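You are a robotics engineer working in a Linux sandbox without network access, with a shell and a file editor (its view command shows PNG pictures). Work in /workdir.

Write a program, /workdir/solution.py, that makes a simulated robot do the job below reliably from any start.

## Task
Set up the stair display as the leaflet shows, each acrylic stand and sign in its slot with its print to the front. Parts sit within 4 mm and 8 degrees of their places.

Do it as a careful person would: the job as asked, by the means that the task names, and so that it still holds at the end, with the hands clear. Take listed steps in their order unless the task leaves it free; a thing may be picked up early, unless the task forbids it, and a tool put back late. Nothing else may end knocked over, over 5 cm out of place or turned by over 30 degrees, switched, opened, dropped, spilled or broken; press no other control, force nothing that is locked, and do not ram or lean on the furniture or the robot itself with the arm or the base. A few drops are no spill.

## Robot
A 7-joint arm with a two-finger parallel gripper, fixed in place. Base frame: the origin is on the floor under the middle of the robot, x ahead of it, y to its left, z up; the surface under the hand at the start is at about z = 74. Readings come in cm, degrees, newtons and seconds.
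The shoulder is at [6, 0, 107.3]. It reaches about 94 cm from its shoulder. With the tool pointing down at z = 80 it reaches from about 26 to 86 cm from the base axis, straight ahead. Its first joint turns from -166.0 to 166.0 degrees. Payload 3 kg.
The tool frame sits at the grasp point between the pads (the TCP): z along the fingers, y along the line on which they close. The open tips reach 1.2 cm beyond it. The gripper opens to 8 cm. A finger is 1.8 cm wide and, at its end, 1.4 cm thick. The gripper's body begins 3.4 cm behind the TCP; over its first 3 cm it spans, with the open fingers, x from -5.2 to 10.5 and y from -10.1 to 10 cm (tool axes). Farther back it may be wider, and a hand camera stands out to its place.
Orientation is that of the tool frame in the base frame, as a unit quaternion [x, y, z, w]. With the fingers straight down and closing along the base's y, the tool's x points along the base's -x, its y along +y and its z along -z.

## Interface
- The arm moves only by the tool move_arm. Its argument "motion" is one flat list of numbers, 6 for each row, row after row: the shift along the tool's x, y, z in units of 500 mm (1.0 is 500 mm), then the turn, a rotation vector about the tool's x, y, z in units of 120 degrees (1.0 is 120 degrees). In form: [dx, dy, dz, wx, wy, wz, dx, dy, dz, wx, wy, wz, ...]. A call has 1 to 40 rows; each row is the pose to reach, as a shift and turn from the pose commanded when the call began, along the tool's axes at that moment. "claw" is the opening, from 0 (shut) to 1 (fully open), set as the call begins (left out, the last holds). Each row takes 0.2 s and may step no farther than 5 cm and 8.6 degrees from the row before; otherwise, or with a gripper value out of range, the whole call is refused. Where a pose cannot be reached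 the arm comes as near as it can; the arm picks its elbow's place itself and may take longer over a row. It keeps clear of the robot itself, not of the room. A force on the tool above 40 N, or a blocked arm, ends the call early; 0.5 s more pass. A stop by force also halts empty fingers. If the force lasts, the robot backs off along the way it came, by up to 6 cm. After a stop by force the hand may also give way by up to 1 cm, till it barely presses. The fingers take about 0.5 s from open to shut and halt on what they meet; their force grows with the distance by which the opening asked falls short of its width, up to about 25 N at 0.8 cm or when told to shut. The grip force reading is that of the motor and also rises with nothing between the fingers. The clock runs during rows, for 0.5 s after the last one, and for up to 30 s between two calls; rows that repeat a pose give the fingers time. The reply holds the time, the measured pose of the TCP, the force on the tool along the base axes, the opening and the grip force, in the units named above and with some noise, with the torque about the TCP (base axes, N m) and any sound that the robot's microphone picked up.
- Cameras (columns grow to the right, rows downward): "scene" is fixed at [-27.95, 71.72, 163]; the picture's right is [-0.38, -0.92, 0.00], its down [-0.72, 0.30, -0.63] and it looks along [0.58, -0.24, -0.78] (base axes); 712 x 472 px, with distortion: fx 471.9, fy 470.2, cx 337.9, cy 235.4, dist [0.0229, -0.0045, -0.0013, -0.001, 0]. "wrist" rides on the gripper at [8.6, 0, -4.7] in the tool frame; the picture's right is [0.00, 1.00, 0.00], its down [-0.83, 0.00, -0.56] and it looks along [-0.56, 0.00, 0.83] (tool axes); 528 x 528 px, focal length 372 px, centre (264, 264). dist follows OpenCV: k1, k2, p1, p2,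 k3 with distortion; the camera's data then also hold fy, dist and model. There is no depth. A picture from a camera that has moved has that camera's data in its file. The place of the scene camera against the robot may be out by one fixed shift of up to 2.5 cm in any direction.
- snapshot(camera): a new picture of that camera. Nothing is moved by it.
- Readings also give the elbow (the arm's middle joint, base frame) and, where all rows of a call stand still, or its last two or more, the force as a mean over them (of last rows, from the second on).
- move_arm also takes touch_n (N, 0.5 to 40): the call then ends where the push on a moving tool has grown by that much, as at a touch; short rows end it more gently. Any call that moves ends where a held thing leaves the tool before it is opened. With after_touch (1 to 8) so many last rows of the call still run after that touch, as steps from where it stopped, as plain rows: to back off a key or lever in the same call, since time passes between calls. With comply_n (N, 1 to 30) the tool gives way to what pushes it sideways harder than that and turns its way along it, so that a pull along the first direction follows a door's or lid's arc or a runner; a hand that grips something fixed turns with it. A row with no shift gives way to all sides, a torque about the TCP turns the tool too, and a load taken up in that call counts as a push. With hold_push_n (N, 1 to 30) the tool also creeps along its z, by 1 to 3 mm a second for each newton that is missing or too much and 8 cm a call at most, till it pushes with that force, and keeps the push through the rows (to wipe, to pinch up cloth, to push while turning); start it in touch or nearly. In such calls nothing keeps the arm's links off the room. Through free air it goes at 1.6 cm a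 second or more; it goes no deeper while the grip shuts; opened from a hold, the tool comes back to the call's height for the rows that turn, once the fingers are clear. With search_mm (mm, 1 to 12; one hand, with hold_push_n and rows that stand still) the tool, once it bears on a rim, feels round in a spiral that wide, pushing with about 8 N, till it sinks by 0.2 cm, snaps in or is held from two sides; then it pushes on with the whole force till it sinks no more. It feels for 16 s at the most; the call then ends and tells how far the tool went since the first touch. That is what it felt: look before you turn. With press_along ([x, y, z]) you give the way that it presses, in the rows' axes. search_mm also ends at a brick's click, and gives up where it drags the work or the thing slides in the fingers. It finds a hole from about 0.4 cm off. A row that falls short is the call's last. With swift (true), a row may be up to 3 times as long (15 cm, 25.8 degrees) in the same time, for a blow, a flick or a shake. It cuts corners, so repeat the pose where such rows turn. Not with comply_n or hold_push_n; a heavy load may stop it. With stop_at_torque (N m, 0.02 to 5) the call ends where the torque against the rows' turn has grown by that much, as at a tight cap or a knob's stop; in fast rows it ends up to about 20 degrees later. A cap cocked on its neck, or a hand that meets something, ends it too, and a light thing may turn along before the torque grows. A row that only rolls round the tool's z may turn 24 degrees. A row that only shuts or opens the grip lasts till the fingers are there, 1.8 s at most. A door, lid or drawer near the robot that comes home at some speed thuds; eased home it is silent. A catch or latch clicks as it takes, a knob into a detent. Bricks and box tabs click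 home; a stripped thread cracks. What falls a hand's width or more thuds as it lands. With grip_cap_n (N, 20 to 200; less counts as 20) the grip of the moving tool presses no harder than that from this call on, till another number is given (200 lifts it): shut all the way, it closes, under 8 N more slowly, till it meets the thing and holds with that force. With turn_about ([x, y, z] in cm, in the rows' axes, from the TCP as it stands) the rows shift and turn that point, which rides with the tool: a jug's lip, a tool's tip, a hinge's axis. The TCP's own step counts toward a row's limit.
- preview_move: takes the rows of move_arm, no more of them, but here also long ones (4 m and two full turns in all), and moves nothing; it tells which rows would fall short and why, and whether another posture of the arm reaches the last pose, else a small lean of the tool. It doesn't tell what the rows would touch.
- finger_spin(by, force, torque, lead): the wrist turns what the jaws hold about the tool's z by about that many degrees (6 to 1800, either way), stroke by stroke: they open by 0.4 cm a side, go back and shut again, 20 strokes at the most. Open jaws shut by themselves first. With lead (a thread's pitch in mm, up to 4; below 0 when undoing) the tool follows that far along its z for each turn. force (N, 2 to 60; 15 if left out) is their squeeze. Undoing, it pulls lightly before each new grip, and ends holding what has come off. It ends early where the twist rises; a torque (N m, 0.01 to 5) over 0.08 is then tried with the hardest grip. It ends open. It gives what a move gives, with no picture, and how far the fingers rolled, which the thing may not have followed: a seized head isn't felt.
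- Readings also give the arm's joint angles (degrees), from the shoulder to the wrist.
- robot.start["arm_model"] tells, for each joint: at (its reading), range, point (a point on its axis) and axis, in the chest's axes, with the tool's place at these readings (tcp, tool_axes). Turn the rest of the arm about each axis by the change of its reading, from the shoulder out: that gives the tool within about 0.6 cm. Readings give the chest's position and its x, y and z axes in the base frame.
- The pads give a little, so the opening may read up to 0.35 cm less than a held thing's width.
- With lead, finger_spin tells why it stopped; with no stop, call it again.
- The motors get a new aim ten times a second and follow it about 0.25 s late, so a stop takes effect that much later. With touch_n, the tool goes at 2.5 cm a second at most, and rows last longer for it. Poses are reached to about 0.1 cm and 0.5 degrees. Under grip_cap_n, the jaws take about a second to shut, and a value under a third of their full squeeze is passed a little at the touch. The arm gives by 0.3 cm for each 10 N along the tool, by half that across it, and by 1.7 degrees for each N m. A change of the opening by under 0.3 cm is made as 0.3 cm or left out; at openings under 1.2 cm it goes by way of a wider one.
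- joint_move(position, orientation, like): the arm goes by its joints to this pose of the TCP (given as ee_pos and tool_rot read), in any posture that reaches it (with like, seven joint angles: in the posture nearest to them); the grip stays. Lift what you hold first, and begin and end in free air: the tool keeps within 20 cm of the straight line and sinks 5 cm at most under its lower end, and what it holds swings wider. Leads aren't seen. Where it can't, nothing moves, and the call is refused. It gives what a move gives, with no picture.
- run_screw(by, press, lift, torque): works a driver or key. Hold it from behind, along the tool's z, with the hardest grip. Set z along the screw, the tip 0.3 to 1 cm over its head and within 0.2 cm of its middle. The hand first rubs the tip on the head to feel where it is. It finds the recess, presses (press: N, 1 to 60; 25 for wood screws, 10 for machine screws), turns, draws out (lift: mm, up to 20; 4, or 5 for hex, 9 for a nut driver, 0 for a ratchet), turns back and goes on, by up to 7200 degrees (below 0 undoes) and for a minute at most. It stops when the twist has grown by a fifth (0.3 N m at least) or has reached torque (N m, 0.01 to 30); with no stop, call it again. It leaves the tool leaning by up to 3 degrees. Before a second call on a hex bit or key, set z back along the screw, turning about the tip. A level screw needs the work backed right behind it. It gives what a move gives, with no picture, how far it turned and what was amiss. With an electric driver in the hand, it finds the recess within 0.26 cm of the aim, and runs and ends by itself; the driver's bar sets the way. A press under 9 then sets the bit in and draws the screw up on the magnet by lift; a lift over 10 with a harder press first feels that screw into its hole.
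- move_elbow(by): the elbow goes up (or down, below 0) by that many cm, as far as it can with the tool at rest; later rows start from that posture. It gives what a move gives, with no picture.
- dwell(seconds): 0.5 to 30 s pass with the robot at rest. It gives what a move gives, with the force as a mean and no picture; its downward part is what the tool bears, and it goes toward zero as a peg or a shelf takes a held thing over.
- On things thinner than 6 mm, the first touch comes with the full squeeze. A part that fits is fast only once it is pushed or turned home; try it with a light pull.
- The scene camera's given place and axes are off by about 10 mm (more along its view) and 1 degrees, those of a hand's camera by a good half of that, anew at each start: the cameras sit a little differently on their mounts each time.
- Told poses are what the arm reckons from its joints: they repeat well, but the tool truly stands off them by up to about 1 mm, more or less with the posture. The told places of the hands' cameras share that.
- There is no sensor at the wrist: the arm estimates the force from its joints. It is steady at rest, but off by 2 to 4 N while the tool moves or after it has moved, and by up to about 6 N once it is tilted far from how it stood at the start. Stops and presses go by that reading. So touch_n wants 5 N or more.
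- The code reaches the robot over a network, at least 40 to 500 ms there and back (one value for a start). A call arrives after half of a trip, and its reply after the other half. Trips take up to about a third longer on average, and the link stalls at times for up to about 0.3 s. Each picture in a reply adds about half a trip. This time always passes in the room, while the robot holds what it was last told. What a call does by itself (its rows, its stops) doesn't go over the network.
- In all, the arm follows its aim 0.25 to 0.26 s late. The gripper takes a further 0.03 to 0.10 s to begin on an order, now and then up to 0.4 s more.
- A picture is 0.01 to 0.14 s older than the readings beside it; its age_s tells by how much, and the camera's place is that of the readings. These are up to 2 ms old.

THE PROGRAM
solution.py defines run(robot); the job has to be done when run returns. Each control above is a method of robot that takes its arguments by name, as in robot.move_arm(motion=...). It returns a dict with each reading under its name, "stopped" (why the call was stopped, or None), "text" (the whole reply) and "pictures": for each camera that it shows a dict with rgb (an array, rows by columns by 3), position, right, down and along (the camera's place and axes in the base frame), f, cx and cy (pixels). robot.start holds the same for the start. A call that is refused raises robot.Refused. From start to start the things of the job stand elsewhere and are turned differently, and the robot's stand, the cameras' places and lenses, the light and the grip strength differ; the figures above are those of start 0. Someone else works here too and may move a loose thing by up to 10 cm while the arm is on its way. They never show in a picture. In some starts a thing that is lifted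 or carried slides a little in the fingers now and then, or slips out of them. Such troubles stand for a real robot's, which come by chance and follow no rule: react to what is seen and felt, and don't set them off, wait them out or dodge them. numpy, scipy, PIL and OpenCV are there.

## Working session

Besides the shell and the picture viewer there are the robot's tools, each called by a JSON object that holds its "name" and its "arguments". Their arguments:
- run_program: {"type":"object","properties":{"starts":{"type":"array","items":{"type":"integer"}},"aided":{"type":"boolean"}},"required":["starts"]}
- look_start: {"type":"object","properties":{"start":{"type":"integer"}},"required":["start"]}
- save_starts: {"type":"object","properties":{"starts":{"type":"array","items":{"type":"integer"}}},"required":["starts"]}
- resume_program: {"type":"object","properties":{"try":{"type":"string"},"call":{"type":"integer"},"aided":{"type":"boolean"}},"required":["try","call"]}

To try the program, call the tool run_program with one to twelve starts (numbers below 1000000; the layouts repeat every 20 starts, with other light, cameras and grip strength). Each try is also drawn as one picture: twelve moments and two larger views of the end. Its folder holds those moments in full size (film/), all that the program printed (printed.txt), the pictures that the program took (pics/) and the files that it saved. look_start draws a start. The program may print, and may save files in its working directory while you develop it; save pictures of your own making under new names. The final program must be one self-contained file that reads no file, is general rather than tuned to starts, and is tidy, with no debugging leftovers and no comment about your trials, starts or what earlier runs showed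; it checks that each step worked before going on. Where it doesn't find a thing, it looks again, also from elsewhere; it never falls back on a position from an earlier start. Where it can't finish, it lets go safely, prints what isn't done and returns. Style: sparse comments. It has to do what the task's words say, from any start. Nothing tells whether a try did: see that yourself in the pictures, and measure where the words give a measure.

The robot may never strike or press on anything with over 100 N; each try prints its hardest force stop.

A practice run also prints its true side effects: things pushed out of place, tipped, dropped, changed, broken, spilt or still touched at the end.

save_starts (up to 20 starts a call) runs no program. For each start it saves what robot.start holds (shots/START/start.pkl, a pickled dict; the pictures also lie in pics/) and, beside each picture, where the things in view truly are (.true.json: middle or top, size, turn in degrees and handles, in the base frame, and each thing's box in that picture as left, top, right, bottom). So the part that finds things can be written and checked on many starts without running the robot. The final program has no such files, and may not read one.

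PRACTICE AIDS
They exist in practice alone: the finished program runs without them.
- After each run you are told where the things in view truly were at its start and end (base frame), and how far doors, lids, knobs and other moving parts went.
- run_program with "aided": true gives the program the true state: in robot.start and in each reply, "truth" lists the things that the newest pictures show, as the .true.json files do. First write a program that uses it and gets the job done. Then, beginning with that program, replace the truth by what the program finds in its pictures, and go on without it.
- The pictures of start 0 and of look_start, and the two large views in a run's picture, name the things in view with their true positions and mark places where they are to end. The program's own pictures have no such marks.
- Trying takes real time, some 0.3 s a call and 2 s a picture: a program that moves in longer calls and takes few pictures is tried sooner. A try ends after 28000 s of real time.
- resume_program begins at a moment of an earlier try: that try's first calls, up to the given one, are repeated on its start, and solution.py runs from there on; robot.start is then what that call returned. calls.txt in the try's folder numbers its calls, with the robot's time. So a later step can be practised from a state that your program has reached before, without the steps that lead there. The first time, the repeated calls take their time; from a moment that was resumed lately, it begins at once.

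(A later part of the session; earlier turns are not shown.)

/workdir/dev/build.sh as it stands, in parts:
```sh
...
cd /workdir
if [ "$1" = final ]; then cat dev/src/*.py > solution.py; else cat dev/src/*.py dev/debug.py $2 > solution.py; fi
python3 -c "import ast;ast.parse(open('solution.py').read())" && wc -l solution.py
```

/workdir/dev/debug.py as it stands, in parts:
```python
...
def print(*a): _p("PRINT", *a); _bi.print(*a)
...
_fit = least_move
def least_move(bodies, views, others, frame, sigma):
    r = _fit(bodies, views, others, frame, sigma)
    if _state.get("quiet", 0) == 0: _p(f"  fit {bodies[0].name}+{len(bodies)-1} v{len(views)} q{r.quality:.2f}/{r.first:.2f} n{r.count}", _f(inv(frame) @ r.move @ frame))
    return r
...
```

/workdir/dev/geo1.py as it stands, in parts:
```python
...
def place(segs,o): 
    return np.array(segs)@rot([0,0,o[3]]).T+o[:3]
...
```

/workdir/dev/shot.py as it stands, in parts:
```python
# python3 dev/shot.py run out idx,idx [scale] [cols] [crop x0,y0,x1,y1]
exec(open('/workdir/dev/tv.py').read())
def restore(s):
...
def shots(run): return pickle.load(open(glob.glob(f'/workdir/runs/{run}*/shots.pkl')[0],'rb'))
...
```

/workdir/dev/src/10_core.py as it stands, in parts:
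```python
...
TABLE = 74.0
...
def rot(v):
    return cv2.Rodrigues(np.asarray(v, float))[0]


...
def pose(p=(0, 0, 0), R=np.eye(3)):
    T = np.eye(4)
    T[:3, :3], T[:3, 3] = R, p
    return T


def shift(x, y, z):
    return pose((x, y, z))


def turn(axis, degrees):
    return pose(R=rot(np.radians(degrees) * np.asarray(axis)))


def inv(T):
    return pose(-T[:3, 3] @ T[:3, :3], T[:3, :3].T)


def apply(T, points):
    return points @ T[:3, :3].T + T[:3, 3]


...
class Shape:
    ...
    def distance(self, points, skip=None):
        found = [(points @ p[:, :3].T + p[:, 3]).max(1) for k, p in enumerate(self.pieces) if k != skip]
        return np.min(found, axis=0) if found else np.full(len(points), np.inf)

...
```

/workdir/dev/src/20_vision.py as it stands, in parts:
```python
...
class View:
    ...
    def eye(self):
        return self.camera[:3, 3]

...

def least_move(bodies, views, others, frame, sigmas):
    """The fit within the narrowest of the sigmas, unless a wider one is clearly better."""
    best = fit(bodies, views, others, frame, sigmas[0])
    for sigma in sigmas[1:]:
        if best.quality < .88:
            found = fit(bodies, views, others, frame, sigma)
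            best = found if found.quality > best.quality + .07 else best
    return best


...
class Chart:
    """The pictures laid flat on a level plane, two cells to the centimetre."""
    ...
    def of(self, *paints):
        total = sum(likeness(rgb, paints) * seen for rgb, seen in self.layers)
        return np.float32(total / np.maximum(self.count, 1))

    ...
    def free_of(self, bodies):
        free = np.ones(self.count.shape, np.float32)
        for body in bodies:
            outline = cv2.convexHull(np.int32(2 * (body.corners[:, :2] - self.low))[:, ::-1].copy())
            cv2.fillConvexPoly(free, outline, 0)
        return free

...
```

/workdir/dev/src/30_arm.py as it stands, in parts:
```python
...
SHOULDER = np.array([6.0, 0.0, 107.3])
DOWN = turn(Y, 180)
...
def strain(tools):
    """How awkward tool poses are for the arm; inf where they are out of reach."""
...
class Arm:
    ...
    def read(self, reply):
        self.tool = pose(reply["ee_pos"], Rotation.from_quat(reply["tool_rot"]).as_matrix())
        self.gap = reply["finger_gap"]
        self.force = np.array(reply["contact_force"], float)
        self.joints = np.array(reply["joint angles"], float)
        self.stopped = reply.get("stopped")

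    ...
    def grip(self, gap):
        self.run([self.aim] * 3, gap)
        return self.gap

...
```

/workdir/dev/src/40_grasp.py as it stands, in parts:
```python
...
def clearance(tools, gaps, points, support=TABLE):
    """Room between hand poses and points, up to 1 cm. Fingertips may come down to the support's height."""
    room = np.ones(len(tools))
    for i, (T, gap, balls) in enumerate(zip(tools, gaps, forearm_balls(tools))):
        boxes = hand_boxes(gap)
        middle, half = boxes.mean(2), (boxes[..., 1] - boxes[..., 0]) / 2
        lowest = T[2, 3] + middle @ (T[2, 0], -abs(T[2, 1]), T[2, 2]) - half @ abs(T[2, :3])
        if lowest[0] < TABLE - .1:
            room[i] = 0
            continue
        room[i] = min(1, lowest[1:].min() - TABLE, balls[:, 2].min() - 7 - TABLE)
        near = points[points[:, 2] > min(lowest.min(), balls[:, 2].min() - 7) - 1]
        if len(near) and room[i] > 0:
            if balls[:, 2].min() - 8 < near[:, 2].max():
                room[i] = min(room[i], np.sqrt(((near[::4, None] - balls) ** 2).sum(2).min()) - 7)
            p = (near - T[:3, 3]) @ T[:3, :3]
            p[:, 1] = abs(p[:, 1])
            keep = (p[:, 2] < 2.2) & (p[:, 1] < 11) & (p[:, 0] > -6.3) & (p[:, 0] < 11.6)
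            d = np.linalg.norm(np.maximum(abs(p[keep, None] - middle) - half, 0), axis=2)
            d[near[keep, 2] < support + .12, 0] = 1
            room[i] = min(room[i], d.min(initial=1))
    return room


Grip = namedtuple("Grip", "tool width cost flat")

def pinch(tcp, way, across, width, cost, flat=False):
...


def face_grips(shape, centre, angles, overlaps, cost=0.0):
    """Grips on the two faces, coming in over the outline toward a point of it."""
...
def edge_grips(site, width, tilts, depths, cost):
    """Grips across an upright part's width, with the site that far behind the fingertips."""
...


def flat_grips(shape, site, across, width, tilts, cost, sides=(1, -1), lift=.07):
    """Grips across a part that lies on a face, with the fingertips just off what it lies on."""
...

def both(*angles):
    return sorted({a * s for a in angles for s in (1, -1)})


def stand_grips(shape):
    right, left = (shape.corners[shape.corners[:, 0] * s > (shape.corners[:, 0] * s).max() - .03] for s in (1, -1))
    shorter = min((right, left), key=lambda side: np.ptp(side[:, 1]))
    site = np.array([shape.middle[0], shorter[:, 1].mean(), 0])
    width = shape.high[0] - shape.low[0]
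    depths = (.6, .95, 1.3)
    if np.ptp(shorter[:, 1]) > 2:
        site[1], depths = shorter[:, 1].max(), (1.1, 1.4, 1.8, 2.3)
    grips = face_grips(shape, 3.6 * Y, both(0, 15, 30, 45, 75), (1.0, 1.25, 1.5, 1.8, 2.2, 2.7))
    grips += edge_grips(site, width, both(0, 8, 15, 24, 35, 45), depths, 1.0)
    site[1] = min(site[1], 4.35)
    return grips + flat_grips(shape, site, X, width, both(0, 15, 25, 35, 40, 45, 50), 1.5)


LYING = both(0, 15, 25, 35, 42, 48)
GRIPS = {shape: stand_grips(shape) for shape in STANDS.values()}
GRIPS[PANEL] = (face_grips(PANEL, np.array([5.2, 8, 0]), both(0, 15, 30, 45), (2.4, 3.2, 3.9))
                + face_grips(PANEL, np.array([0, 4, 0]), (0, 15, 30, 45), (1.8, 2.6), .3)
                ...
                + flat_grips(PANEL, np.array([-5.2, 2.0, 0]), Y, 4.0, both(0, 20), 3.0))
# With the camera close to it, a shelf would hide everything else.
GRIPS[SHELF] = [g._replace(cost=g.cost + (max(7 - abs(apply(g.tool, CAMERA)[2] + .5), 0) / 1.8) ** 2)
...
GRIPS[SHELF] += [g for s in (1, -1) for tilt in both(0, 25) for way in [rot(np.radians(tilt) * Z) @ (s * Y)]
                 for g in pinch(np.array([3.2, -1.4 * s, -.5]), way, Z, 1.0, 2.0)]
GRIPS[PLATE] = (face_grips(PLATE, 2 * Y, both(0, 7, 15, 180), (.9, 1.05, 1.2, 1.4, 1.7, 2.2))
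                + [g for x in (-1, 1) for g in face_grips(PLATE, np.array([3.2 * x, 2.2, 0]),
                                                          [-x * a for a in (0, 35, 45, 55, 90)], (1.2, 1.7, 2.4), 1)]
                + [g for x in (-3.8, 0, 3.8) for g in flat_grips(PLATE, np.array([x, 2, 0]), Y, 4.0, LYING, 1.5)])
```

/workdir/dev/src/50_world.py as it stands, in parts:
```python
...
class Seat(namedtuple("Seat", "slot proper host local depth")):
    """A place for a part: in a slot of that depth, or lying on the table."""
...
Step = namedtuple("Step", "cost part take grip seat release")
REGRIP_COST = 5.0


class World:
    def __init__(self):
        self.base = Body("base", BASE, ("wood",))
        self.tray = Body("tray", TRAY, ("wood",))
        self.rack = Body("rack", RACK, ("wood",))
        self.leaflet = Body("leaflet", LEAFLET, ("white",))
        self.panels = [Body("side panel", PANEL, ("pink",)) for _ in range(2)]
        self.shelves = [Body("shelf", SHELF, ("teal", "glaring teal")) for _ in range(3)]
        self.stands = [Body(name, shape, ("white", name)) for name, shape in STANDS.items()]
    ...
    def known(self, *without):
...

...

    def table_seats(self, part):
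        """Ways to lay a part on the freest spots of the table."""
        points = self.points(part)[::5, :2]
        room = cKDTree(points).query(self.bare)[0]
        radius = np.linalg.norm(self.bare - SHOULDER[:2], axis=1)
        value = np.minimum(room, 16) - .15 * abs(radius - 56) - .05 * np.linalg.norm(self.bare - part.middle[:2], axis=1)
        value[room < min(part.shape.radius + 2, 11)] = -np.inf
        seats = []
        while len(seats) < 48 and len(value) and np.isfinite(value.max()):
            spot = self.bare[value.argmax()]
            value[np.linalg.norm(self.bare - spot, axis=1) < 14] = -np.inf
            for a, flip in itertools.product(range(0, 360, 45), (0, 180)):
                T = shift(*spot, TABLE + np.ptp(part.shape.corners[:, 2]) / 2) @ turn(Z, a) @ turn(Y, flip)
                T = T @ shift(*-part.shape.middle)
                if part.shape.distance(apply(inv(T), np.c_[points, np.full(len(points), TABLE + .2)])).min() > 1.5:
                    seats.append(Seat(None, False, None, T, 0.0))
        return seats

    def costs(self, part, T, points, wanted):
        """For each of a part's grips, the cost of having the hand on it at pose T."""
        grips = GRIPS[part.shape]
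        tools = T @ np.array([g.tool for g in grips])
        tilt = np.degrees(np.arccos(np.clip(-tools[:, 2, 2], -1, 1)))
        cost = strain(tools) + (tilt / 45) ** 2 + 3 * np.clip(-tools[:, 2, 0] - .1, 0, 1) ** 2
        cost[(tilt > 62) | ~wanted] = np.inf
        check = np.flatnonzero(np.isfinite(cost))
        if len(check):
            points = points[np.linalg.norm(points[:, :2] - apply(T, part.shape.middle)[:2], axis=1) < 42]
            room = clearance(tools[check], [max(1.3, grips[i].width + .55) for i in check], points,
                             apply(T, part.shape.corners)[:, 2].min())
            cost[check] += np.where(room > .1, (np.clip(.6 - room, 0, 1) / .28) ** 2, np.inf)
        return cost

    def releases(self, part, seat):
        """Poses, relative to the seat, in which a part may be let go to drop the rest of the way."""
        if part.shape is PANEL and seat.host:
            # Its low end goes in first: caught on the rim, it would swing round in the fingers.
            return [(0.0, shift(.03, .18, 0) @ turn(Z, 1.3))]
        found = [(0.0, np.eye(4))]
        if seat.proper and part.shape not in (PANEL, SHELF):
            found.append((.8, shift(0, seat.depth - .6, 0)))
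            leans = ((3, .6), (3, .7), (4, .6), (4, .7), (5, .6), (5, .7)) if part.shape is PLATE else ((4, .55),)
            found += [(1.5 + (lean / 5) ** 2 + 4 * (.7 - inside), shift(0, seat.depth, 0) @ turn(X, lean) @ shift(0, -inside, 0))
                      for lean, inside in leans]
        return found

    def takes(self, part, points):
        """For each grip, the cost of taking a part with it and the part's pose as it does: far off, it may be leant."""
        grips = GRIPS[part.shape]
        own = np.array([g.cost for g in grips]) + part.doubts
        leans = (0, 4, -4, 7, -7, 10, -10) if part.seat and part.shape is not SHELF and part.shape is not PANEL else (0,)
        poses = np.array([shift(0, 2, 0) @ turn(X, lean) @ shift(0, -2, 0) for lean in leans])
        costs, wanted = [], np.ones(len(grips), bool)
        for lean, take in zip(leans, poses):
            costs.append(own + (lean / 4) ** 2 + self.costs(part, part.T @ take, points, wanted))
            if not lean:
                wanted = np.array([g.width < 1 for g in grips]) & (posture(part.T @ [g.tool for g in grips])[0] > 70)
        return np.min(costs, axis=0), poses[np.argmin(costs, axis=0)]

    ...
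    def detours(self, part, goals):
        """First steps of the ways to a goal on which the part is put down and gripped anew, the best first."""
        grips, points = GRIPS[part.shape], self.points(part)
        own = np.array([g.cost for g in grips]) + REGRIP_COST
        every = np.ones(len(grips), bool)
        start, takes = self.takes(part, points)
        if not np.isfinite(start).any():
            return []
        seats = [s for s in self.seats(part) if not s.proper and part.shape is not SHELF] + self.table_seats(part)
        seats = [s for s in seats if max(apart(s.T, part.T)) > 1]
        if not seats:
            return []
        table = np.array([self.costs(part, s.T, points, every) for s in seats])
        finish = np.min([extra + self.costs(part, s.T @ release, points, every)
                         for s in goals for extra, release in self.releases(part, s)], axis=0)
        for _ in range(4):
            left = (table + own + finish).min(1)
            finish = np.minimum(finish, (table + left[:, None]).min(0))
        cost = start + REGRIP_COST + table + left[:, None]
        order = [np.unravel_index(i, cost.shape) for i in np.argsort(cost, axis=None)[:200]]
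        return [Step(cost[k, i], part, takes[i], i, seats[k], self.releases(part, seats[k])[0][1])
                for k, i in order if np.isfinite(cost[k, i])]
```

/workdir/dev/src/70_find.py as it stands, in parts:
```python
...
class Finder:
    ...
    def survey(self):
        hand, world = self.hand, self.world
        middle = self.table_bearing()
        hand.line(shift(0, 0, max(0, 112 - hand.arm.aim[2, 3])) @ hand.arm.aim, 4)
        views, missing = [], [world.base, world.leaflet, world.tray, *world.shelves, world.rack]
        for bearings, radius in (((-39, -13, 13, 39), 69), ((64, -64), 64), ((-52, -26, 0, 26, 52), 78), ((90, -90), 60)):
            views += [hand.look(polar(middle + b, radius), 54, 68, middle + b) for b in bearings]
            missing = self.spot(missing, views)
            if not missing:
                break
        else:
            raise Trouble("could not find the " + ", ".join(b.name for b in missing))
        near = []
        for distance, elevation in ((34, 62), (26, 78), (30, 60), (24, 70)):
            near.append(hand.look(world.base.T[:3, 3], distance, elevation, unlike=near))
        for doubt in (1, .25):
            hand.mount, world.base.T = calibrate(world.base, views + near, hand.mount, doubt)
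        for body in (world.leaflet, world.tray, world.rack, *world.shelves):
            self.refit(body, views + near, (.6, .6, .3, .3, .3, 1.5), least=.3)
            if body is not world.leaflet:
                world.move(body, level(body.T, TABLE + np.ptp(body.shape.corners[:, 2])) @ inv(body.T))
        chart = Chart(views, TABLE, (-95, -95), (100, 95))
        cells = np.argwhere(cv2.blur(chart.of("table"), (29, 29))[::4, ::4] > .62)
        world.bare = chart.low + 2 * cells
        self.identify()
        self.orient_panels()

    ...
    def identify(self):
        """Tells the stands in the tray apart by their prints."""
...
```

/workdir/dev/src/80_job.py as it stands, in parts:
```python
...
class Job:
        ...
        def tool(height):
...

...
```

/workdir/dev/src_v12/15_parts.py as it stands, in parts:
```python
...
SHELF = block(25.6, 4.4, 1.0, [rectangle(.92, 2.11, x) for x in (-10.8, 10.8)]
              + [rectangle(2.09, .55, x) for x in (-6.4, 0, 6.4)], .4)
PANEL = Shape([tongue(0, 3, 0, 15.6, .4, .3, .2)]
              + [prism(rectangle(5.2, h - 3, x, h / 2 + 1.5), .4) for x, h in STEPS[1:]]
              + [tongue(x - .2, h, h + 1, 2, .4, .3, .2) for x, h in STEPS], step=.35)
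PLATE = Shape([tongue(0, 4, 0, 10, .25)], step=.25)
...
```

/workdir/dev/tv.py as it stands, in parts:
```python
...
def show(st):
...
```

View /workdir/v/a.png

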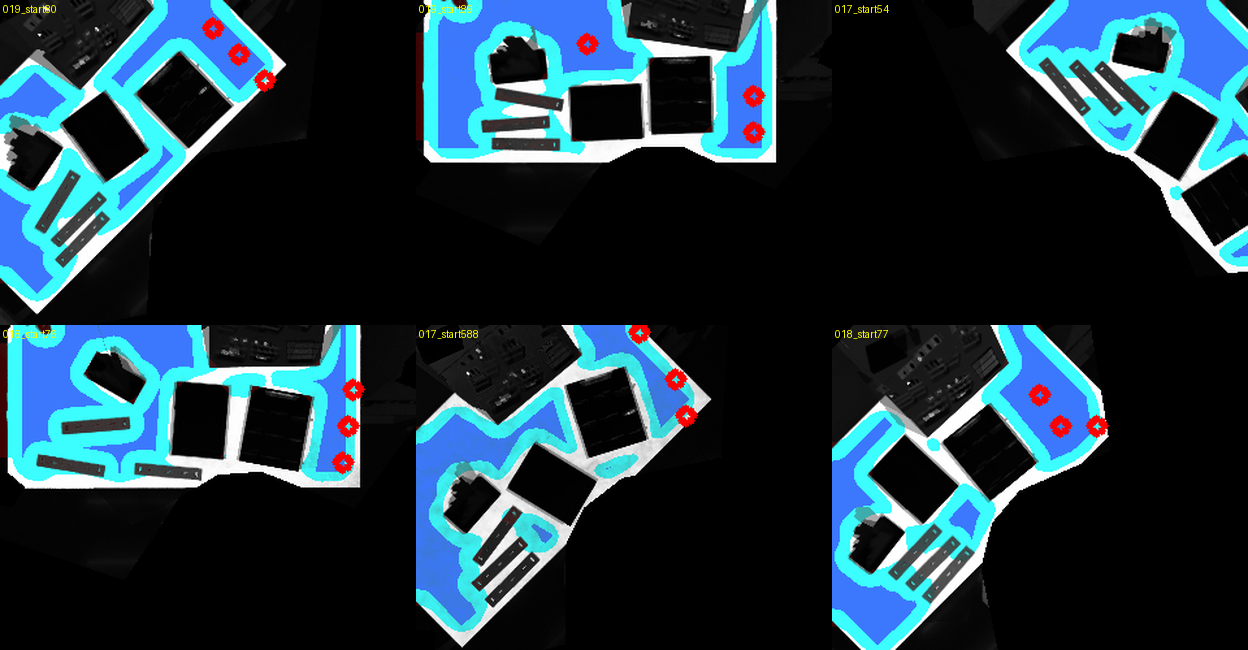

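```bash
cd /workdir && cp -r dev/src dev/src_v19 && cat > dev/ed.py <<'EOF'
def sub(p,a,b):
    p='/workdir/dev/'+p; s=open(p).read(); assert s.count(a)==1,(p,a,s.count(a)); open(p,'w').write(s.replace(a,b))
def between(p,a,b,new):
    p='/workdir/dev/'+p; s=open(p).read(); assert s.count(a)==1,(p,a,s.count(a)); i=s.index(a); j=s.index(b,i) if b else len(s); open(p,'w').write(s[:i]+new+s[j:])
EOF
python3 - <<'EOF'
exec(open('/workdir/dev/ed.py').read())
p='src/20_vision.py'
sub(p,'def least_move(bodies, views, others, frame, sigmas):','def least_move(bodies, views, others, frame, sigmas, margin=.07):')
sub(p,'best.quality + .07 else','best.quality + margin else')
sub('debug.py','''def least_move(bodies, views, others, frame, sigma):
    r = _fit(bodies, views, others, frame, sigma)''','''def least_move(bodies, views, others, frame, *a):
    r = _fit(bodies, views, others, frame, *a)''')

p='src/40_grasp.py'
sub(p,'''            d[near[keep, 2] < support + .12, 0] = 1
''','''            d[(near[keep, 2] < support + .12) & (lowest[0] > support - .1), 0] = 1
''')
sub(p,'Grip = namedtuple("Grip", "tool width cost flat")','Grip = namedtuple("Grip", "tool width cost flat rough", defaults=[False])')
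sub(p,'''def both(*angles):''','''def rough_grips(shape, centres, spans):
    """Grips from all round, good enough to get a part out of an awkward place. A span is a site, an axis and a width."""
    grips = [g for c in centres for g in face_grips(shape, np.array(c, float), range(-180, 180, 15), (1.0, 1.6, 2.2))]
    for site, across, width in spans:
        grips += flat_grips(shape, np.array(site, float), across, width, range(-55, 56, 10), .5)
        for angle, depth in itertools.product(range(0, 360, 12), (.7, 1.3)):
            way = rot(np.radians(angle) * across) @ Z
            grips += pinch(site + way * (depth - 1.2), way, across, width, 1.6 - depth)
    return [g._replace(rough=True, cost=g.cost + np.linalg.norm(g.tool[:3, 3] - shape.middle) / 3) for g in grips]


def both(*angles):''')
sub(p,'''    return grips + flat_grips(shape, site, X, width, both(0, 15, 25, 35, 40, 45, 50), 1.5)
''','''    grips += flat_grips(shape, site, X, width, both(0, 15, 25, 35, 40, 45, 50), 1.5)
    return grips + rough_grips(shape, [3.3 * Y], [(site, X, width), (shape.middle * Y, Y, shape.high[1]), (.05 * Y, X, 2)])
''')
between(p,'GRIPS[PANEL] = (','# With the camera','''# Held by its faces, a panel pivots in the fingers at a light touch.
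GRIPS[PANEL] = (edge_grips(np.array([5.2, 10.2, 0]), 5.2, both(0, 10, 20, 27, 34, 41, 48), (1.6, 2.0, 2.4), 0)
                + face_grips(PANEL, np.array([5.2, 8, 0]), both(0, 15, 30, 45), (2.4, 3.2, 3.9), 2.0)
                + face_grips(PANEL, np.array([0, 4, 0]), (0, 15, 30, 45), (1.8, 2.6), 1.5)
                + flat_grips(PANEL, np.array([5.2, 8.7, 0]), X, 5.2, LYING, 1.5)
                + flat_grips(PANEL, np.array([0, 3.8, 0]), Y, 7.6, both(0, 20), 2.5)
                + flat_grips(PANEL, np.array([-5.2, 2.0, 0]), Y, 4.0, both(0, 20), 3.0)
                + rough_grips(PANEL, [(5.2, 8, 0), (5.2, 2.5, 0), (0, 3, 0), (-5.2, 1.5, 0)],
                              [((5.2, 8.7, 0), X, 5.2), ((-.2, 3.8, 0), Y, 7.6), ((-5.4, 2, 0), Y, 4)]))
''')
sub(p,'''                 for g in pinch(np.array([3.2, -1.4 * s, -.5]), way, Z, 1.0, 2.0)]
''','''                 for g in pinch(np.array([3.2, -1.4 * s, -.5]), way, Z, 1.0, 2.0)]
GRIPS[SHELF] += rough_grips(SHELF, [(-9, 0, -.5), (9, 0, -.5)], [((x, 0, -.5), Y, 4.4) for x in (-11, -7, -3, 3, 7, 11)])
''')
sub(p,'''Y, 4.0, LYING, 1.5)])
''','''Y, 4.0, LYING, 1.5)]
                + rough_grips(PLATE, [(x, 2, 0) for x in (-3, 0, 3)], [((x, 2, 0), Y, 4) for x in (-4.2, 0, 4.2)]))
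''')

p='src/50_world.py'
between(p,'    def table_seats(self, part):','    def costs(','''    def spots(self, part):
        """The three freest spots of the table within easy reach."""
        room = cKDTree(self.points(part)[::5, :2]).query(self.bare)[0]
        radius = np.linalg.norm(self.bare - SHOULDER[:2], axis=1)
        value = np.minimum(room, 16) - .15 * abs(radius - 56) - .05 * np.linalg.norm(self.bare - part.middle[:2], axis=1)
        value[room < min(part.shape.radius + 2, 11)] = -np.inf
        spots = []
        while len(spots) < 3 and np.isfinite(value).any():
            spots.append(self.bare[value.argmax()])
            value[np.linalg.norm(self.bare - spots[-1], axis=1) < 14] = -np.inf
        return spots

    def table_seats(self, part, turns=FLAT):
        """Ways to rest a part, turned in any of these ways, on the freest spots."""
        points = self.points(part)[::5] * (1, 1, 0) + TABLE * Z
        seats = []
        for spot, R in itertools.product(self.spots(part), turns):
            corners = apply(R, part.shape.corners - part.shape.middle)
            T = shift(*spot, TABLE - corners[:, 2].min()) @ R @ shift(*-part.shape.middle)
            if part.shape.distance(apply(inv(T), points[np.linalg.norm(points[:, :2] - spot, axis=1) < 16])).min(initial=9) > 1.5:
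                seats.append(Seat(None, False, None, T, 0.0))
        return seats

    def resting(self, part, grip):
        """Where to lay a part down that is held by any grip, as flat as the hand allows; None if nowhere."""
        seats = self.table_seats(part, POSTURES @ inv(grip.tool * np.array([1, 1, 1, 0]) + np.diag([0, 0, 0, 1])))
        if not seats:
            return None
        poses = np.array([s.T for s in seats])
        tools, points = poses @ grip.tool, self.points(part)
        cost = effort(tools) + (np.degrees(np.arccos(np.minimum(abs(poses[:, 2, 2]), 1))) / 25) ** 2
        cost += np.linalg.norm(poses[:, :2, 3] - part.middle[:2], axis=1) / 60
        free = (i for i in np.argsort(cost)[:np.isfinite(cost).sum()]
                if clearance(tools[i:i + 1], [grip.width + 1.2], points)[0] > .3)
        return next((seats[i] for i in free), None)

''')
between(p,'        tilt = np.degrees(np.arccos(np.clip(-tools[:, 2, 2], -1, 1)))\n','        check = np.flat','''        cost = np.where(wanted, effort(tools), np.inf)
''')
sub(p,'''REGRIP_COST = 5.0
''','''REGRIP_COST = 5.0
FLAT = [turn(Z, a) @ turn(Y, flip) for a in range(0, 360, 45) for flip in (0, 180)]
POSTURES = np.array([turn(Z, a) @ turn(Y, b) @ turn(X, c) @ DOWN
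                     for a in range(0, 360, 45) for b in both(0, 15, 30, 45) for c in both(0, 20, 30, 40, 50)])


def effort(tools):
    """The cost of working with the tool in these poses."""
    tilt = np.degrees(np.arccos(np.clip(-tools[:, 2, 2], -1, 1)))
    return np.where(tilt > 62, np.inf, strain(tools) + (tilt / 45) ** 2 + 3 * np.clip(-tools[:, 2, 0] - .1, 0, 1) ** 2)
''')
sub(p,'costs, wanted = [], np.ones(len(grips), bool)','costs, wanted = [], np.array([not g.rough for g in grips])')
sub(p,"wanted = np.array([g.width < 1 for g in grips]) & (posture","wanted &= np.array([g.width < 1 for g in grips]) & (posture")
sub(p,'''        every = np.ones(len(grips), bool)
''','''        exact = np.array([not g.rough for g in grips])
''')
sub(p,'self.costs(part, s.T, points, every) for','self.costs(part, s.T, points, exact) for')
sub(p,'s.T @ release, points, every)','s.T @ release, points, exact)')
sub(p,'if part.shape is PANEL and seat.host:','if part.shape is PANEL and seat.host:')
open('/workdir/dev/'+p,'a').write('''
    def rescues(self, part):
        """Ways to take a part with any grip at all and lay it on the bare table, the best first."""
        grips = GRIPS[part.shape]
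        cost = [g.cost for g in grips] + self.costs(part, part.T, self.points(part), True) + part.doubts
        for i in np.argsort(cost)[:min(80, np.isfinite(cost).sum())]:
            if self.run_up(part, grips[i].tool, grips[i].width) is not None:
                seat = self.resting(part, grips[i])
                if seat:
                    yield Step(cost[i], part, np.eye(4), i, seat, np.eye(4))

    def run_up(self, part, hold, width, carries=True):
        """How far back along its fingers the hand is free to rise from a loose part; None if it never is."""
        others, T = self.points(part), part.T @ hold
        others = others[np.linalg.norm(others[:, :2] - T[:2, 3], axis=1) < 35]
        points = np.vstack([others, apply(part.T, part.shape.points)]) if carries else others
        for back in (0, 2, 4, 6, 9):
            path = np.array([shift(0, 0, .3) @ T @ shift(0, 0, -d) for d in range(back)]
                            + [shift(0, 0, h) @ T @ shift(0, 0, -back) for h in (.3, 1, 2, 3, 4.5, 6, 8, 10, 12, 15)])
            if not np.isfinite(strain(path[:back + 1])).all() or clearance(path, [width + .7] * len(path), points).min() < .05:
                continue
            if not carries or all(part.shape.distance(apply(hold @ inv(P), others)).min(initial=0) > -.2 for P in path):
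                return back
        return None

    def drags(self, part):
        """Ways to draw a part to a more open place under the shut fingertips: a tool pose and a shift, the best first."""
        points, middle, floor = self.points(part), part.middle, part.corners[:, 2].min()
        walls = points[points[:, 2] > floor + .8]
        moves = np.array([rot(np.radians(a) * Z) @ (d, 0, 0) for a in range(0, 360, 20) for d in (3, 6, 9)] + [0 * X])
        ends = (middle + moves)[:, :2]
        radius = np.linalg.norm(ends - SHOULDER[:2], axis=1)
        value = np.minimum(cKDTree(walls[:, :2]).query(ends)[0], 9) - .6 * np.maximum(abs(radius - 56) - 16, 0)
        good = (value > value[-1] + 1) & (cKDTree(self.bare).query(ends)[0] < 3)
        for k in np.flatnonzero(good):
            good[k] = all(part.shape.distance(apply(inv(part.T), walls - t * moves[k])).min() > -.15 for t in (.2, .4, .7, 1))
        skin = part.shape.skin[part.shape.skin[:, 1] @ part.T[2, :3] > .5, 0]
        sites = apply(part.T, skin[::max(1, len(skin) // 16)])
        tips = [turn(Z, a) @ turn(Y, t) @ DOWN @ shift(-.9 * np.sign(t), 0, -1.2) for a in range(0, 360, 30)
                for t in both(0, 15, 30, 45, 58)]
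        tools = np.array([pose(site) @ tip for site in sites for tip in tips]).reshape(-1, 4, 4)
        cost = effort(tools) + np.repeat(np.linalg.norm(sites - middle, axis=1) / part.shape.radius, len(tips))
        for T in tools[np.argsort(cost)[:min(600, np.isfinite(cost).sum() * good.any())]]:
            if clearance(T[None], [0], points, floor)[0] > .2 and self.run_up(part, inv(part.T) @ T, -.7, False) is not None:
                for k in sorted(np.flatnonzero(good), key=lambda k: .1 * np.linalg.norm(moves[k]) - value[k]):
                    path = np.array([pose(t * moves[k]) @ T for t in (.25, .5, .75, 1)])
                    if np.isfinite(strain(path)).all() and clearance(path, [0] * 4, points, floor).min() > .2:
                        yield T, moves[k]
                        break
''')

p='src/70_find.py'
between(p,'        cells = np.argwhere(cv2.blur(chart.of("table")','        self.identify()','''        ground = np.maximum(cv2.blur(chart.of("table"), (5, 5)), maximum_filter(1 - chart.free_of(world.known()), 9))
        inner = cv2.erode(ground, cv2.getStructuringElement(cv2.MORPH_ELLIPSE, (29, 29)))
        world.bare = chart.low + 2 * np.argwhere(inner[::4, ::4] > .4)
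''')
EOF
cat > dev/t32.py <<'EOF'
# plans for parts as found in the logs: python3 dev/t32.py run:pic:name ...
exec(open('/workdir/dev/shot.py').read())
def stuck(a):
    run,i,name=a.split(':'); S=shots(run); k=[j for j,s in enumerate(S) if s['poses'][0] is not None][0]
    V=[restore(dict(s,mount=S[-1]['mount'],balance=S[-1]['balance']))[0] for s in S[:k]]; w0=restore(S[k+6])[1]
    chart=Chart(V,TABLE,(-95,-95),(100,95))
    ground = np.maximum(cv2.blur(chart.of("table"), (5, 5)), maximum_filter(1 - chart.free_of(w0.known()), 9))
    inner = cv2.erode(ground, cv2.getStructuringElement(cv2.MORPH_ELLIPSE, (29, 29)))
    w=restore(S[min(int(i),len(S)-1)])[1]; w.bare = chart.low + 2 * np.argwhere(inner[::4, ::4] > .4)
    part=[p for p in w.parts if name in p.name and not p.seat and p.T is not None][0]
    return w,part
if sys.argv[0].endswith('t32.py'):
  print([len(g) for g in GRIPS.values()])
  for a in sys.argv[1:]:
    w,part=stuck(a); t=time.time(); print(a,part.middle.round(1),'spots',np.array(w.spots(part)).tolist())
    for st in itertools.islice(w.rescues(part),2):
        g=GRIPS[part.shape][st.grip]; print('  ',show(st),'back',w.run_up(part,g.tool,g.width),'lean',np.degrees(np.arccos(abs(st.seat.T[2,2]))).round(),st.seat.T[:2,3].round())
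    t1=time.time()
    for T,m in itertools.islice(w.drags(part),1): print('   drag',T[:3,3].round(1),'tilt',np.degrees(np.arccos(-T[2,2])).round(),m.round(1))
    print('   time',round(t1-t,1),round(time.time()-t1,1))
EOF
python3 dev/t32.py 019_start80:32:panel 019_start81:67:cat 019_start81:192:bird 019_start85:83:plate 019_start89:63:cloud 019_start89:100:bird
```

```text
[874, 874, 874, 874, 874, 874, 874, 896, 874, 1284, 1488, 1212]
019_start80:32:panel [50.5 79.6 76.6] spots [[73.0, -3.0], [83.0, 7.0], [-3.0, 89.0]]
   drag [47.3 73.7 77.4] tilt 30.0 [ 8.5 -3.1  0. ]
   time 0.0 0.7
019_start81:67:cat [54.8 22.7 77.7] spots [[71.0, -1.0], [5.0, 61.0], [79.0, 11.0]]
   drag [55.5 22.5 78.9] tilt 0.0 [ 5.6 -2.1  0. ]
   time 0.9 0.2
019_start81:192:bird [40.1 45.6 76.4] spots [[5.0, 61.0], [73.0, 1.0], [-7.0, 69.0]]
   time 0.5 2.4
019_start85:83:plate [54.4 36.4 76.2] spots [[7.0, 57.0], [71.0, -5.0], [-3.0, 67.0]]
   name p c0.0 w0.5 tcp[-0.  1.  0.] tilt0/48 None rel0.0/0 back 0 lean 56.0 [71. -4.]
   name p c0.0 w0.5 tcp[-0.  1.  0.] tilt0/48 None rel0.0/0 back 0 lean 56.0 [71. -4.]
   drag [53.8 36.8 79.2] tilt 0.0 [-3.  0.  0.]
   time 1.2 0.1
019_start89:63:cloud [64.   2.8 78.4] spots [[49.0, -35.0], [63.0, -35.0], [45.0, 51.0]]
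   cloud c1.5 w0.5 tcp[1.6 1.7 0. ] tilt1/30 None rel0.0/0 back 0 lean 60.0 [ 62. -33.]
   cloud c2.3 w0.5 tcp[0.8 0.4 0. ] tilt29/40 None rel0.0/0 back 0 lean 50.0 [ 64. -33.]
   drag [63.9  2.4 81.6] tilt 0.0 [8.5 3.1 0. ]
   time 1.2 0.1
019_start89:100:bird [60.3  6.4 76.5] spots [[49.0, -35.0], [45.0, 51.0], [63.0, -35.0]]
   time 0.3 0.0src:819: RuntimeWarning: invalid value encountered in multiply
src:1027: RuntimeWarning: invalid value encountered in matmul
```

```bash
cd /workdir && ls dev dev/src && wc -l dev/src/* && cat dev/build.sh && cat dev/src/10_core.py dev/src/15_parts.py
```

```text
dev:
build.sh
col.py
debug.py
drop.py
ed.py
ex1.py
ex2.py
ex3.py
ex4.py
ex5.py
geo1.py
handrect.py
lg.sh
mlib.py
mont.py
ms.py
rect.py
rect2.py
shot.py
src
src_v12
src_v19
sum.sh
t1.py
t10.py
t11.py
t12.py
t13.py
t14.py
t15.py
t16.py
t17.py
t18.py
t19.py
t2.py
t20.py
t21.py
t22.py
t23.py
t24.py
t25.py
t26.py
t27.py
t28.py
t29.py
t3.py
t30.py
t31.py
t32.py
t4.py
t5.py
t6.py
t7.py
t8.py
t9.py
tv.py
x1.py
zoom.py

dev/src:
10_core.py
15_parts.py
20_vision.py
30_arm.py
40_grasp.py
50_world.py
60_hand.py
70_find.py
80_job.py
  180 dev/src/10_core.py
   54 dev/src/15_parts.py
  391 dev/src/20_vision.py
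  124 dev/src/30_arm.py
  151 dev/src/40_grasp.py
  244 dev/src/50_world.py
  116 dev/src/60_hand.py
  264 dev/src/70_find.py
  325 dev/src/80_job.py
 1849 total
#!/bin/bash
cd /workdir
if [ "$1" = final ]; then cat dev/src/*.py > solution.py; else cat dev/src/*.py dev/debug.py $2 > solution.py; fi
python3 -c "import ast;ast.parse(open('solution.py').read())" && wc -l solution.py
"""Sets up the stair display as its leaflet shows. Lengths are in cm, poses are 4x4 matrices."""
import copy
import itertools
from collections import namedtuple

import cv2
import numpy as np
from scipy.ndimage import gaussian_filter1d, maximum_filter, maximum_filter1d
from scipy.optimize import least_squares, linear_sum_assignment
from scipy.spatial import ConvexHull, cKDTree
from scipy.spatial.transform import Rotation

TABLE = 74.0
X, Y, Z = np.eye(3)


# ---------------------------------------------------------------- geometry

def rot(v):
    return cv2.Rodrigues(np.asarray(v, float))[0]


def rotvec(R):
    return Rotation.from_matrix(R[:3, :3]).as_rotvec()


def pose(p=(0, 0, 0), R=np.eye(3)):
    T = np.eye(4)
    T[:3, :3], T[:3, 3] = R, p
    return T


def shift(x, y, z):
    return pose((x, y, z))


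def turn(axis, degrees):
    return pose(R=rot(np.radians(degrees) * np.asarray(axis)))


def inv(T):
    return pose(-T[:3, 3] @ T[:3, :3], T[:3, :3].T)


def apply(T, points):
    return points @ T[:3, :3].T + T[:3, 3]


def unit(v):
    return v / np.maximum(np.linalg.norm(v, axis=-1, keepdims=True), 1e-9)


def apart(A, B):
    """Distance and angle (degrees) between two poses."""
    return np.linalg.norm(A[:3, 3] - B[:3, 3]), np.degrees(np.linalg.norm(rotvec(inv(A) @ B)))


def blend(A, B, t):
    return pose(A[:3, 3] + t * (B[:3, 3] - A[:3, 3]), A[:3, :3] @ rot(t * rotvec(inv(A) @ B)))


def wrap(degrees):
    return (degrees + 180) % 360 - 180


def heading(T):
    return np.degrees(np.arctan2(T[1, 0], T[0, 0]))


def level(T, z):
    return shift(T[0, 3], T[1, 3], z) @ turn(Z, heading(T))


def rectangle(w, h, x=0.0, y=0.0):
    return np.array([(-w, -h), (w, -h), (w, h), (-w, h)]) / 2 + (x, y)


def prism(polygon, half):
    return np.array([(x, y, z) for z in (-half, half) for x, y in polygon])


def box_corners(box):
    return np.array(list(itertools.product(*np.reshape(box, (3, 2)))), float)


def planes_of(corners):
    return np.unique(ConvexHull(corners).equations.round(5), axis=0)


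def ray_entry(planes, origin, rays):
    """Where origin + t * ray enters a convex solid; inf for a miss."""
    rate = rays @ planes[:, :3].T
    t = -(planes[:, :3] @ origin + planes[:, 3]) / np.where(abs(rate) < 1e-9, 1e-9, rate)
    enter = np.where(rate <= -1e-9, t, 0).max(1)
    leave = np.where(rate > -1e-9, t, np.inf).min(1)
    return np.where(enter < leave, enter, np.inf)


class Shape:
    """A union of convex pieces, with points on its edges and faces. Slots open in its top."""

    def __init__(self, pieces, slots=(), step=.3):
        self.pieces = [planes_of(p) for p in pieces]
        self.corners = np.vstack(pieces)
        self.low, self.high = self.corners.min(0), self.corners.max(0)
        self.middle = (self.low + self.high) / 2
        self.radius = np.linalg.norm(self.high - self.low) / 2
        edges, points, faces = [], [self.corners], []
        for k, corners in enumerate(pieces):
            hull = ConvexHull(corners)
            for i, near in enumerate(hull.neighbors):
                a, b, c = corners[hull.simplices[i]]
                points.append(self.spread(a, b, c, 1.6 * step))
                faces.append((a, b, c, hull.equations[i, :3]))
                for j in near[near > i]:
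                    n, m = hull.equations[[i, j], :3]
                    if n @ m < .9999:
                        ends = corners[np.intersect1d(hull.simplices[i], hull.simplices[j])]
                        edges += [e for e in self.edge(*ends, n, m, step) if self.distance(e[0][None], k)[0] > .02]
        self.edges = np.array(edges)
        self.points = np.vstack(points + [self.edges[:, 0]])
        self.points = self.points[np.unique((self.points / (.7 * step)).round(), axis=0, return_index=True)[1]]
        self.skin = self.scatter(np.array(faces), 160)
        rims = [np.c_[s, np.full(4, self.high[2])] for s in slots]
        self.rims = np.reshape([e for r in rims for a, b in zip(r, np.roll(r, -1, 0))
                                for e in self.edge(a, b, Z, np.cross(Z, unit(b - a)), .7 * step, .1)], (-1, 4, 3))

    @staticmethod
    def edge(a, b, n, m, step, margin=0.0):
        way = unit(b - a)
        a, b = a + margin * way, b - margin * way
        count = max(3, round(np.linalg.norm(b - a) / step))
        return [(a + (b - a) * (i + .5) / count, way, n, m) for i in range(count)]

    @staticmethod
    def spread(a, b, c, step):
        n = int(max(np.linalg.norm(b - a), np.linalg.norm(c - a)) / step) + 1
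        u, v = np.mgrid[:n + 1, :n + 1].reshape(2, -1, 1) / n
        return (a + u * (b - a) + v * (c - a))[(u + v <= 1)[:, 0]]

    def scatter(self, faces, count):
        """Points spread evenly over the outer faces, with their normals."""
        area = np.cumsum(np.linalg.norm(np.cross(faces[:, 1] - faces[:, 0], faces[:, 2] - faces[:, 0]), axis=1))
        i = np.arange(count) + .5
        a, b, c, n = faces[np.searchsorted(area, area[-1] * i / count)].transpose(1, 0, 2)
        u, v = np.sqrt(i * .7549 % 1)[:, None], (i * .5698 % 1)[:, None]
        points = a + u * (b - a) + u * v * (c - b)
        return np.stack([points, n], 1)[self.distance(points + .02 * n) > 0]

    def distance(self, points, skip=None):
        found = [(points @ p[:, :3].T + p[:, 3]).max(1) for k, p in enumerate(self.pieces) if k != skip]
        return np.min(found, axis=0) if found else np.full(len(points), np.inf)

    def entry(self, origin, rays):
        return np.min([ray_entry(p, origin, rays) for p in self.pieces], axis=0)


class Body:
    def __init__(self, name, shape, paints, T=None):
        self.name, self.shape, self.paints, self.T = name, shape, paints, T
        self.host = self.seat = None
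        self.doubts, self.least_fit = 0.0, .6

    def sit(self, seat):
        self.seat, self.host, self.T = seat, seat.host, seat.T

    @property
    def root(self):
        return self.host.root if self.host else self

    @property
    def middle(self):
        return apply(self.T, self.shape.middle)

    @property
    def corners(self):
        return apply(self.T, self.shape.corners)

    def at(self, T):
        return Body(self.name, self.shape, self.paints, T)


# ---------------------------------------------------------------- the parts
# Flat parts have x across, y up and z out of the printed face; blocks and shelves have z up.

UPRIGHT = turn(X, 90)


def tongue(x, y0, y1, width, half, taper=.25, bevel=.15):
    """A tab from y0 to its chamfered end at y1."""
    waist = y1 + taper * np.sign(y0 - y1)
    return np.array([(x + sx * (width / 2 - cut), y, sz * (half - cut)) for sx in (-1, 1) for sz in (-1, 1)
                     for y, cut in ((y0, 0), (waist, 0), (y1, bevel))])


def block(w, d, h, slots, step=.5):
    return Shape([box_corners((-w / 2, w / 2, -d / 2, d / 2, -h, 0))], slots, step)


def stand(right, left=None):
    outline = [(1.8, 1), *right, *[(-x, y) for x, y in (left or right)], (-1.8, 1)]
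    return Shape([prism(outline, .25), tongue(0, 1, 0, 2, .25)], step=.2)


STEPS = ((-5.2, 3.0), (0.0, 6.6), (5.2, 10.2))
TRAY_SLOTS = [(x, y) for y in (-10.5, -3, 4.5) for x in (-8, 0, 8)]
BASE = block(27, 20, 2.2, [rectangle(.88, 15.7, x, 1.2) for x in (-10.8, 10.8)] + [rectangle(10.09, .55, 0, -8.5)])
TRAY = block(23, 28, 2.0, [])
RACK = block(20, 10, 2.2, [])
SHELF = block(25.6, 4.4, 1.0, [rectangle(.92, 2.11, x) for x in (-10.8, 10.8)]
              + [rectangle(2.09, .55, x) for x in (-6.4, 0, 6.4)], .4)
PANEL = Shape([tongue(0, 3, 0, 15.6, .4, .3, .2)]
              + [prism(rectangle(5.2, h - 3, x, h / 2 + 1.5), .4) for x, h in STEPS[1:]]
              + [tongue(x - .2, h, h + 1, 2, .4, .3, .2) for x, h in STEPS], step=.35)
PLATE = Shape([tongue(0, 4, 0, 10, .25)], step=.25)
STANDS = {
    "cloud": stand([(2.36, 3.22), (2.24, 3.84), (.97, 5.05), (.3, 5.35)]),
    "star": stand([(2.29, 4.35), (.15, 5.96)]),
    "fish": stand([(2.38, 2.65), (2.36, 4.78), (.16, 5.35)], [(2.28, 3.55), (2.12, 4.33), (1.47, 5.05), (.66, 5.35)]),
    "cat": stand([(2.06, 3.6), (1.79, 5.84), (1.58, 6.0)]),
    "rabbit": stand([(2.07, 3.7), (1.92, 4.16), (1.14, 6.26), (.81, 6.48)]),
    "bear": stand([(2.05, 3.58), (1.98, 5.03), (1.77, 5.47), (1.26, 5.68)]),
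    "frog": stand([(2.05, 3.58), (1.98, 5.0), (1.77, 5.45), (1.2, 5.7)]),
    "price": stand([(2.38, 1), (2.38, 5.38)]),
    "bird": stand([(2.06, 3.66), (1.88, 4.43), (1.25, 5.06), (.4, 5.36)]),
}
LEAFLET = Shape([prism(rectangle(42, 29.7, 0, 14.85), .1)], step=.8)

# The outer side and the end of each fingertip, as the wrist camera sees them with the hand open.
TIPS = Shape([box_corners((-.88, .88, y, y + 1.18, -.3, .99)) for y in (-5.43, 4.25)], step=.08)
TIPS.edges = np.array([e for e in TIPS.edges if e[0, 0] > .87 and (abs(e[0, 1]) > 5.42 or e[0, 2] > .98)])

# The leaflet's rows from the front to the back, each from left to right.
ROWS = (("frog", "price", "bird"), ("cat", "rabbit", "bear"), ("cloud", "star", "fish"))
```

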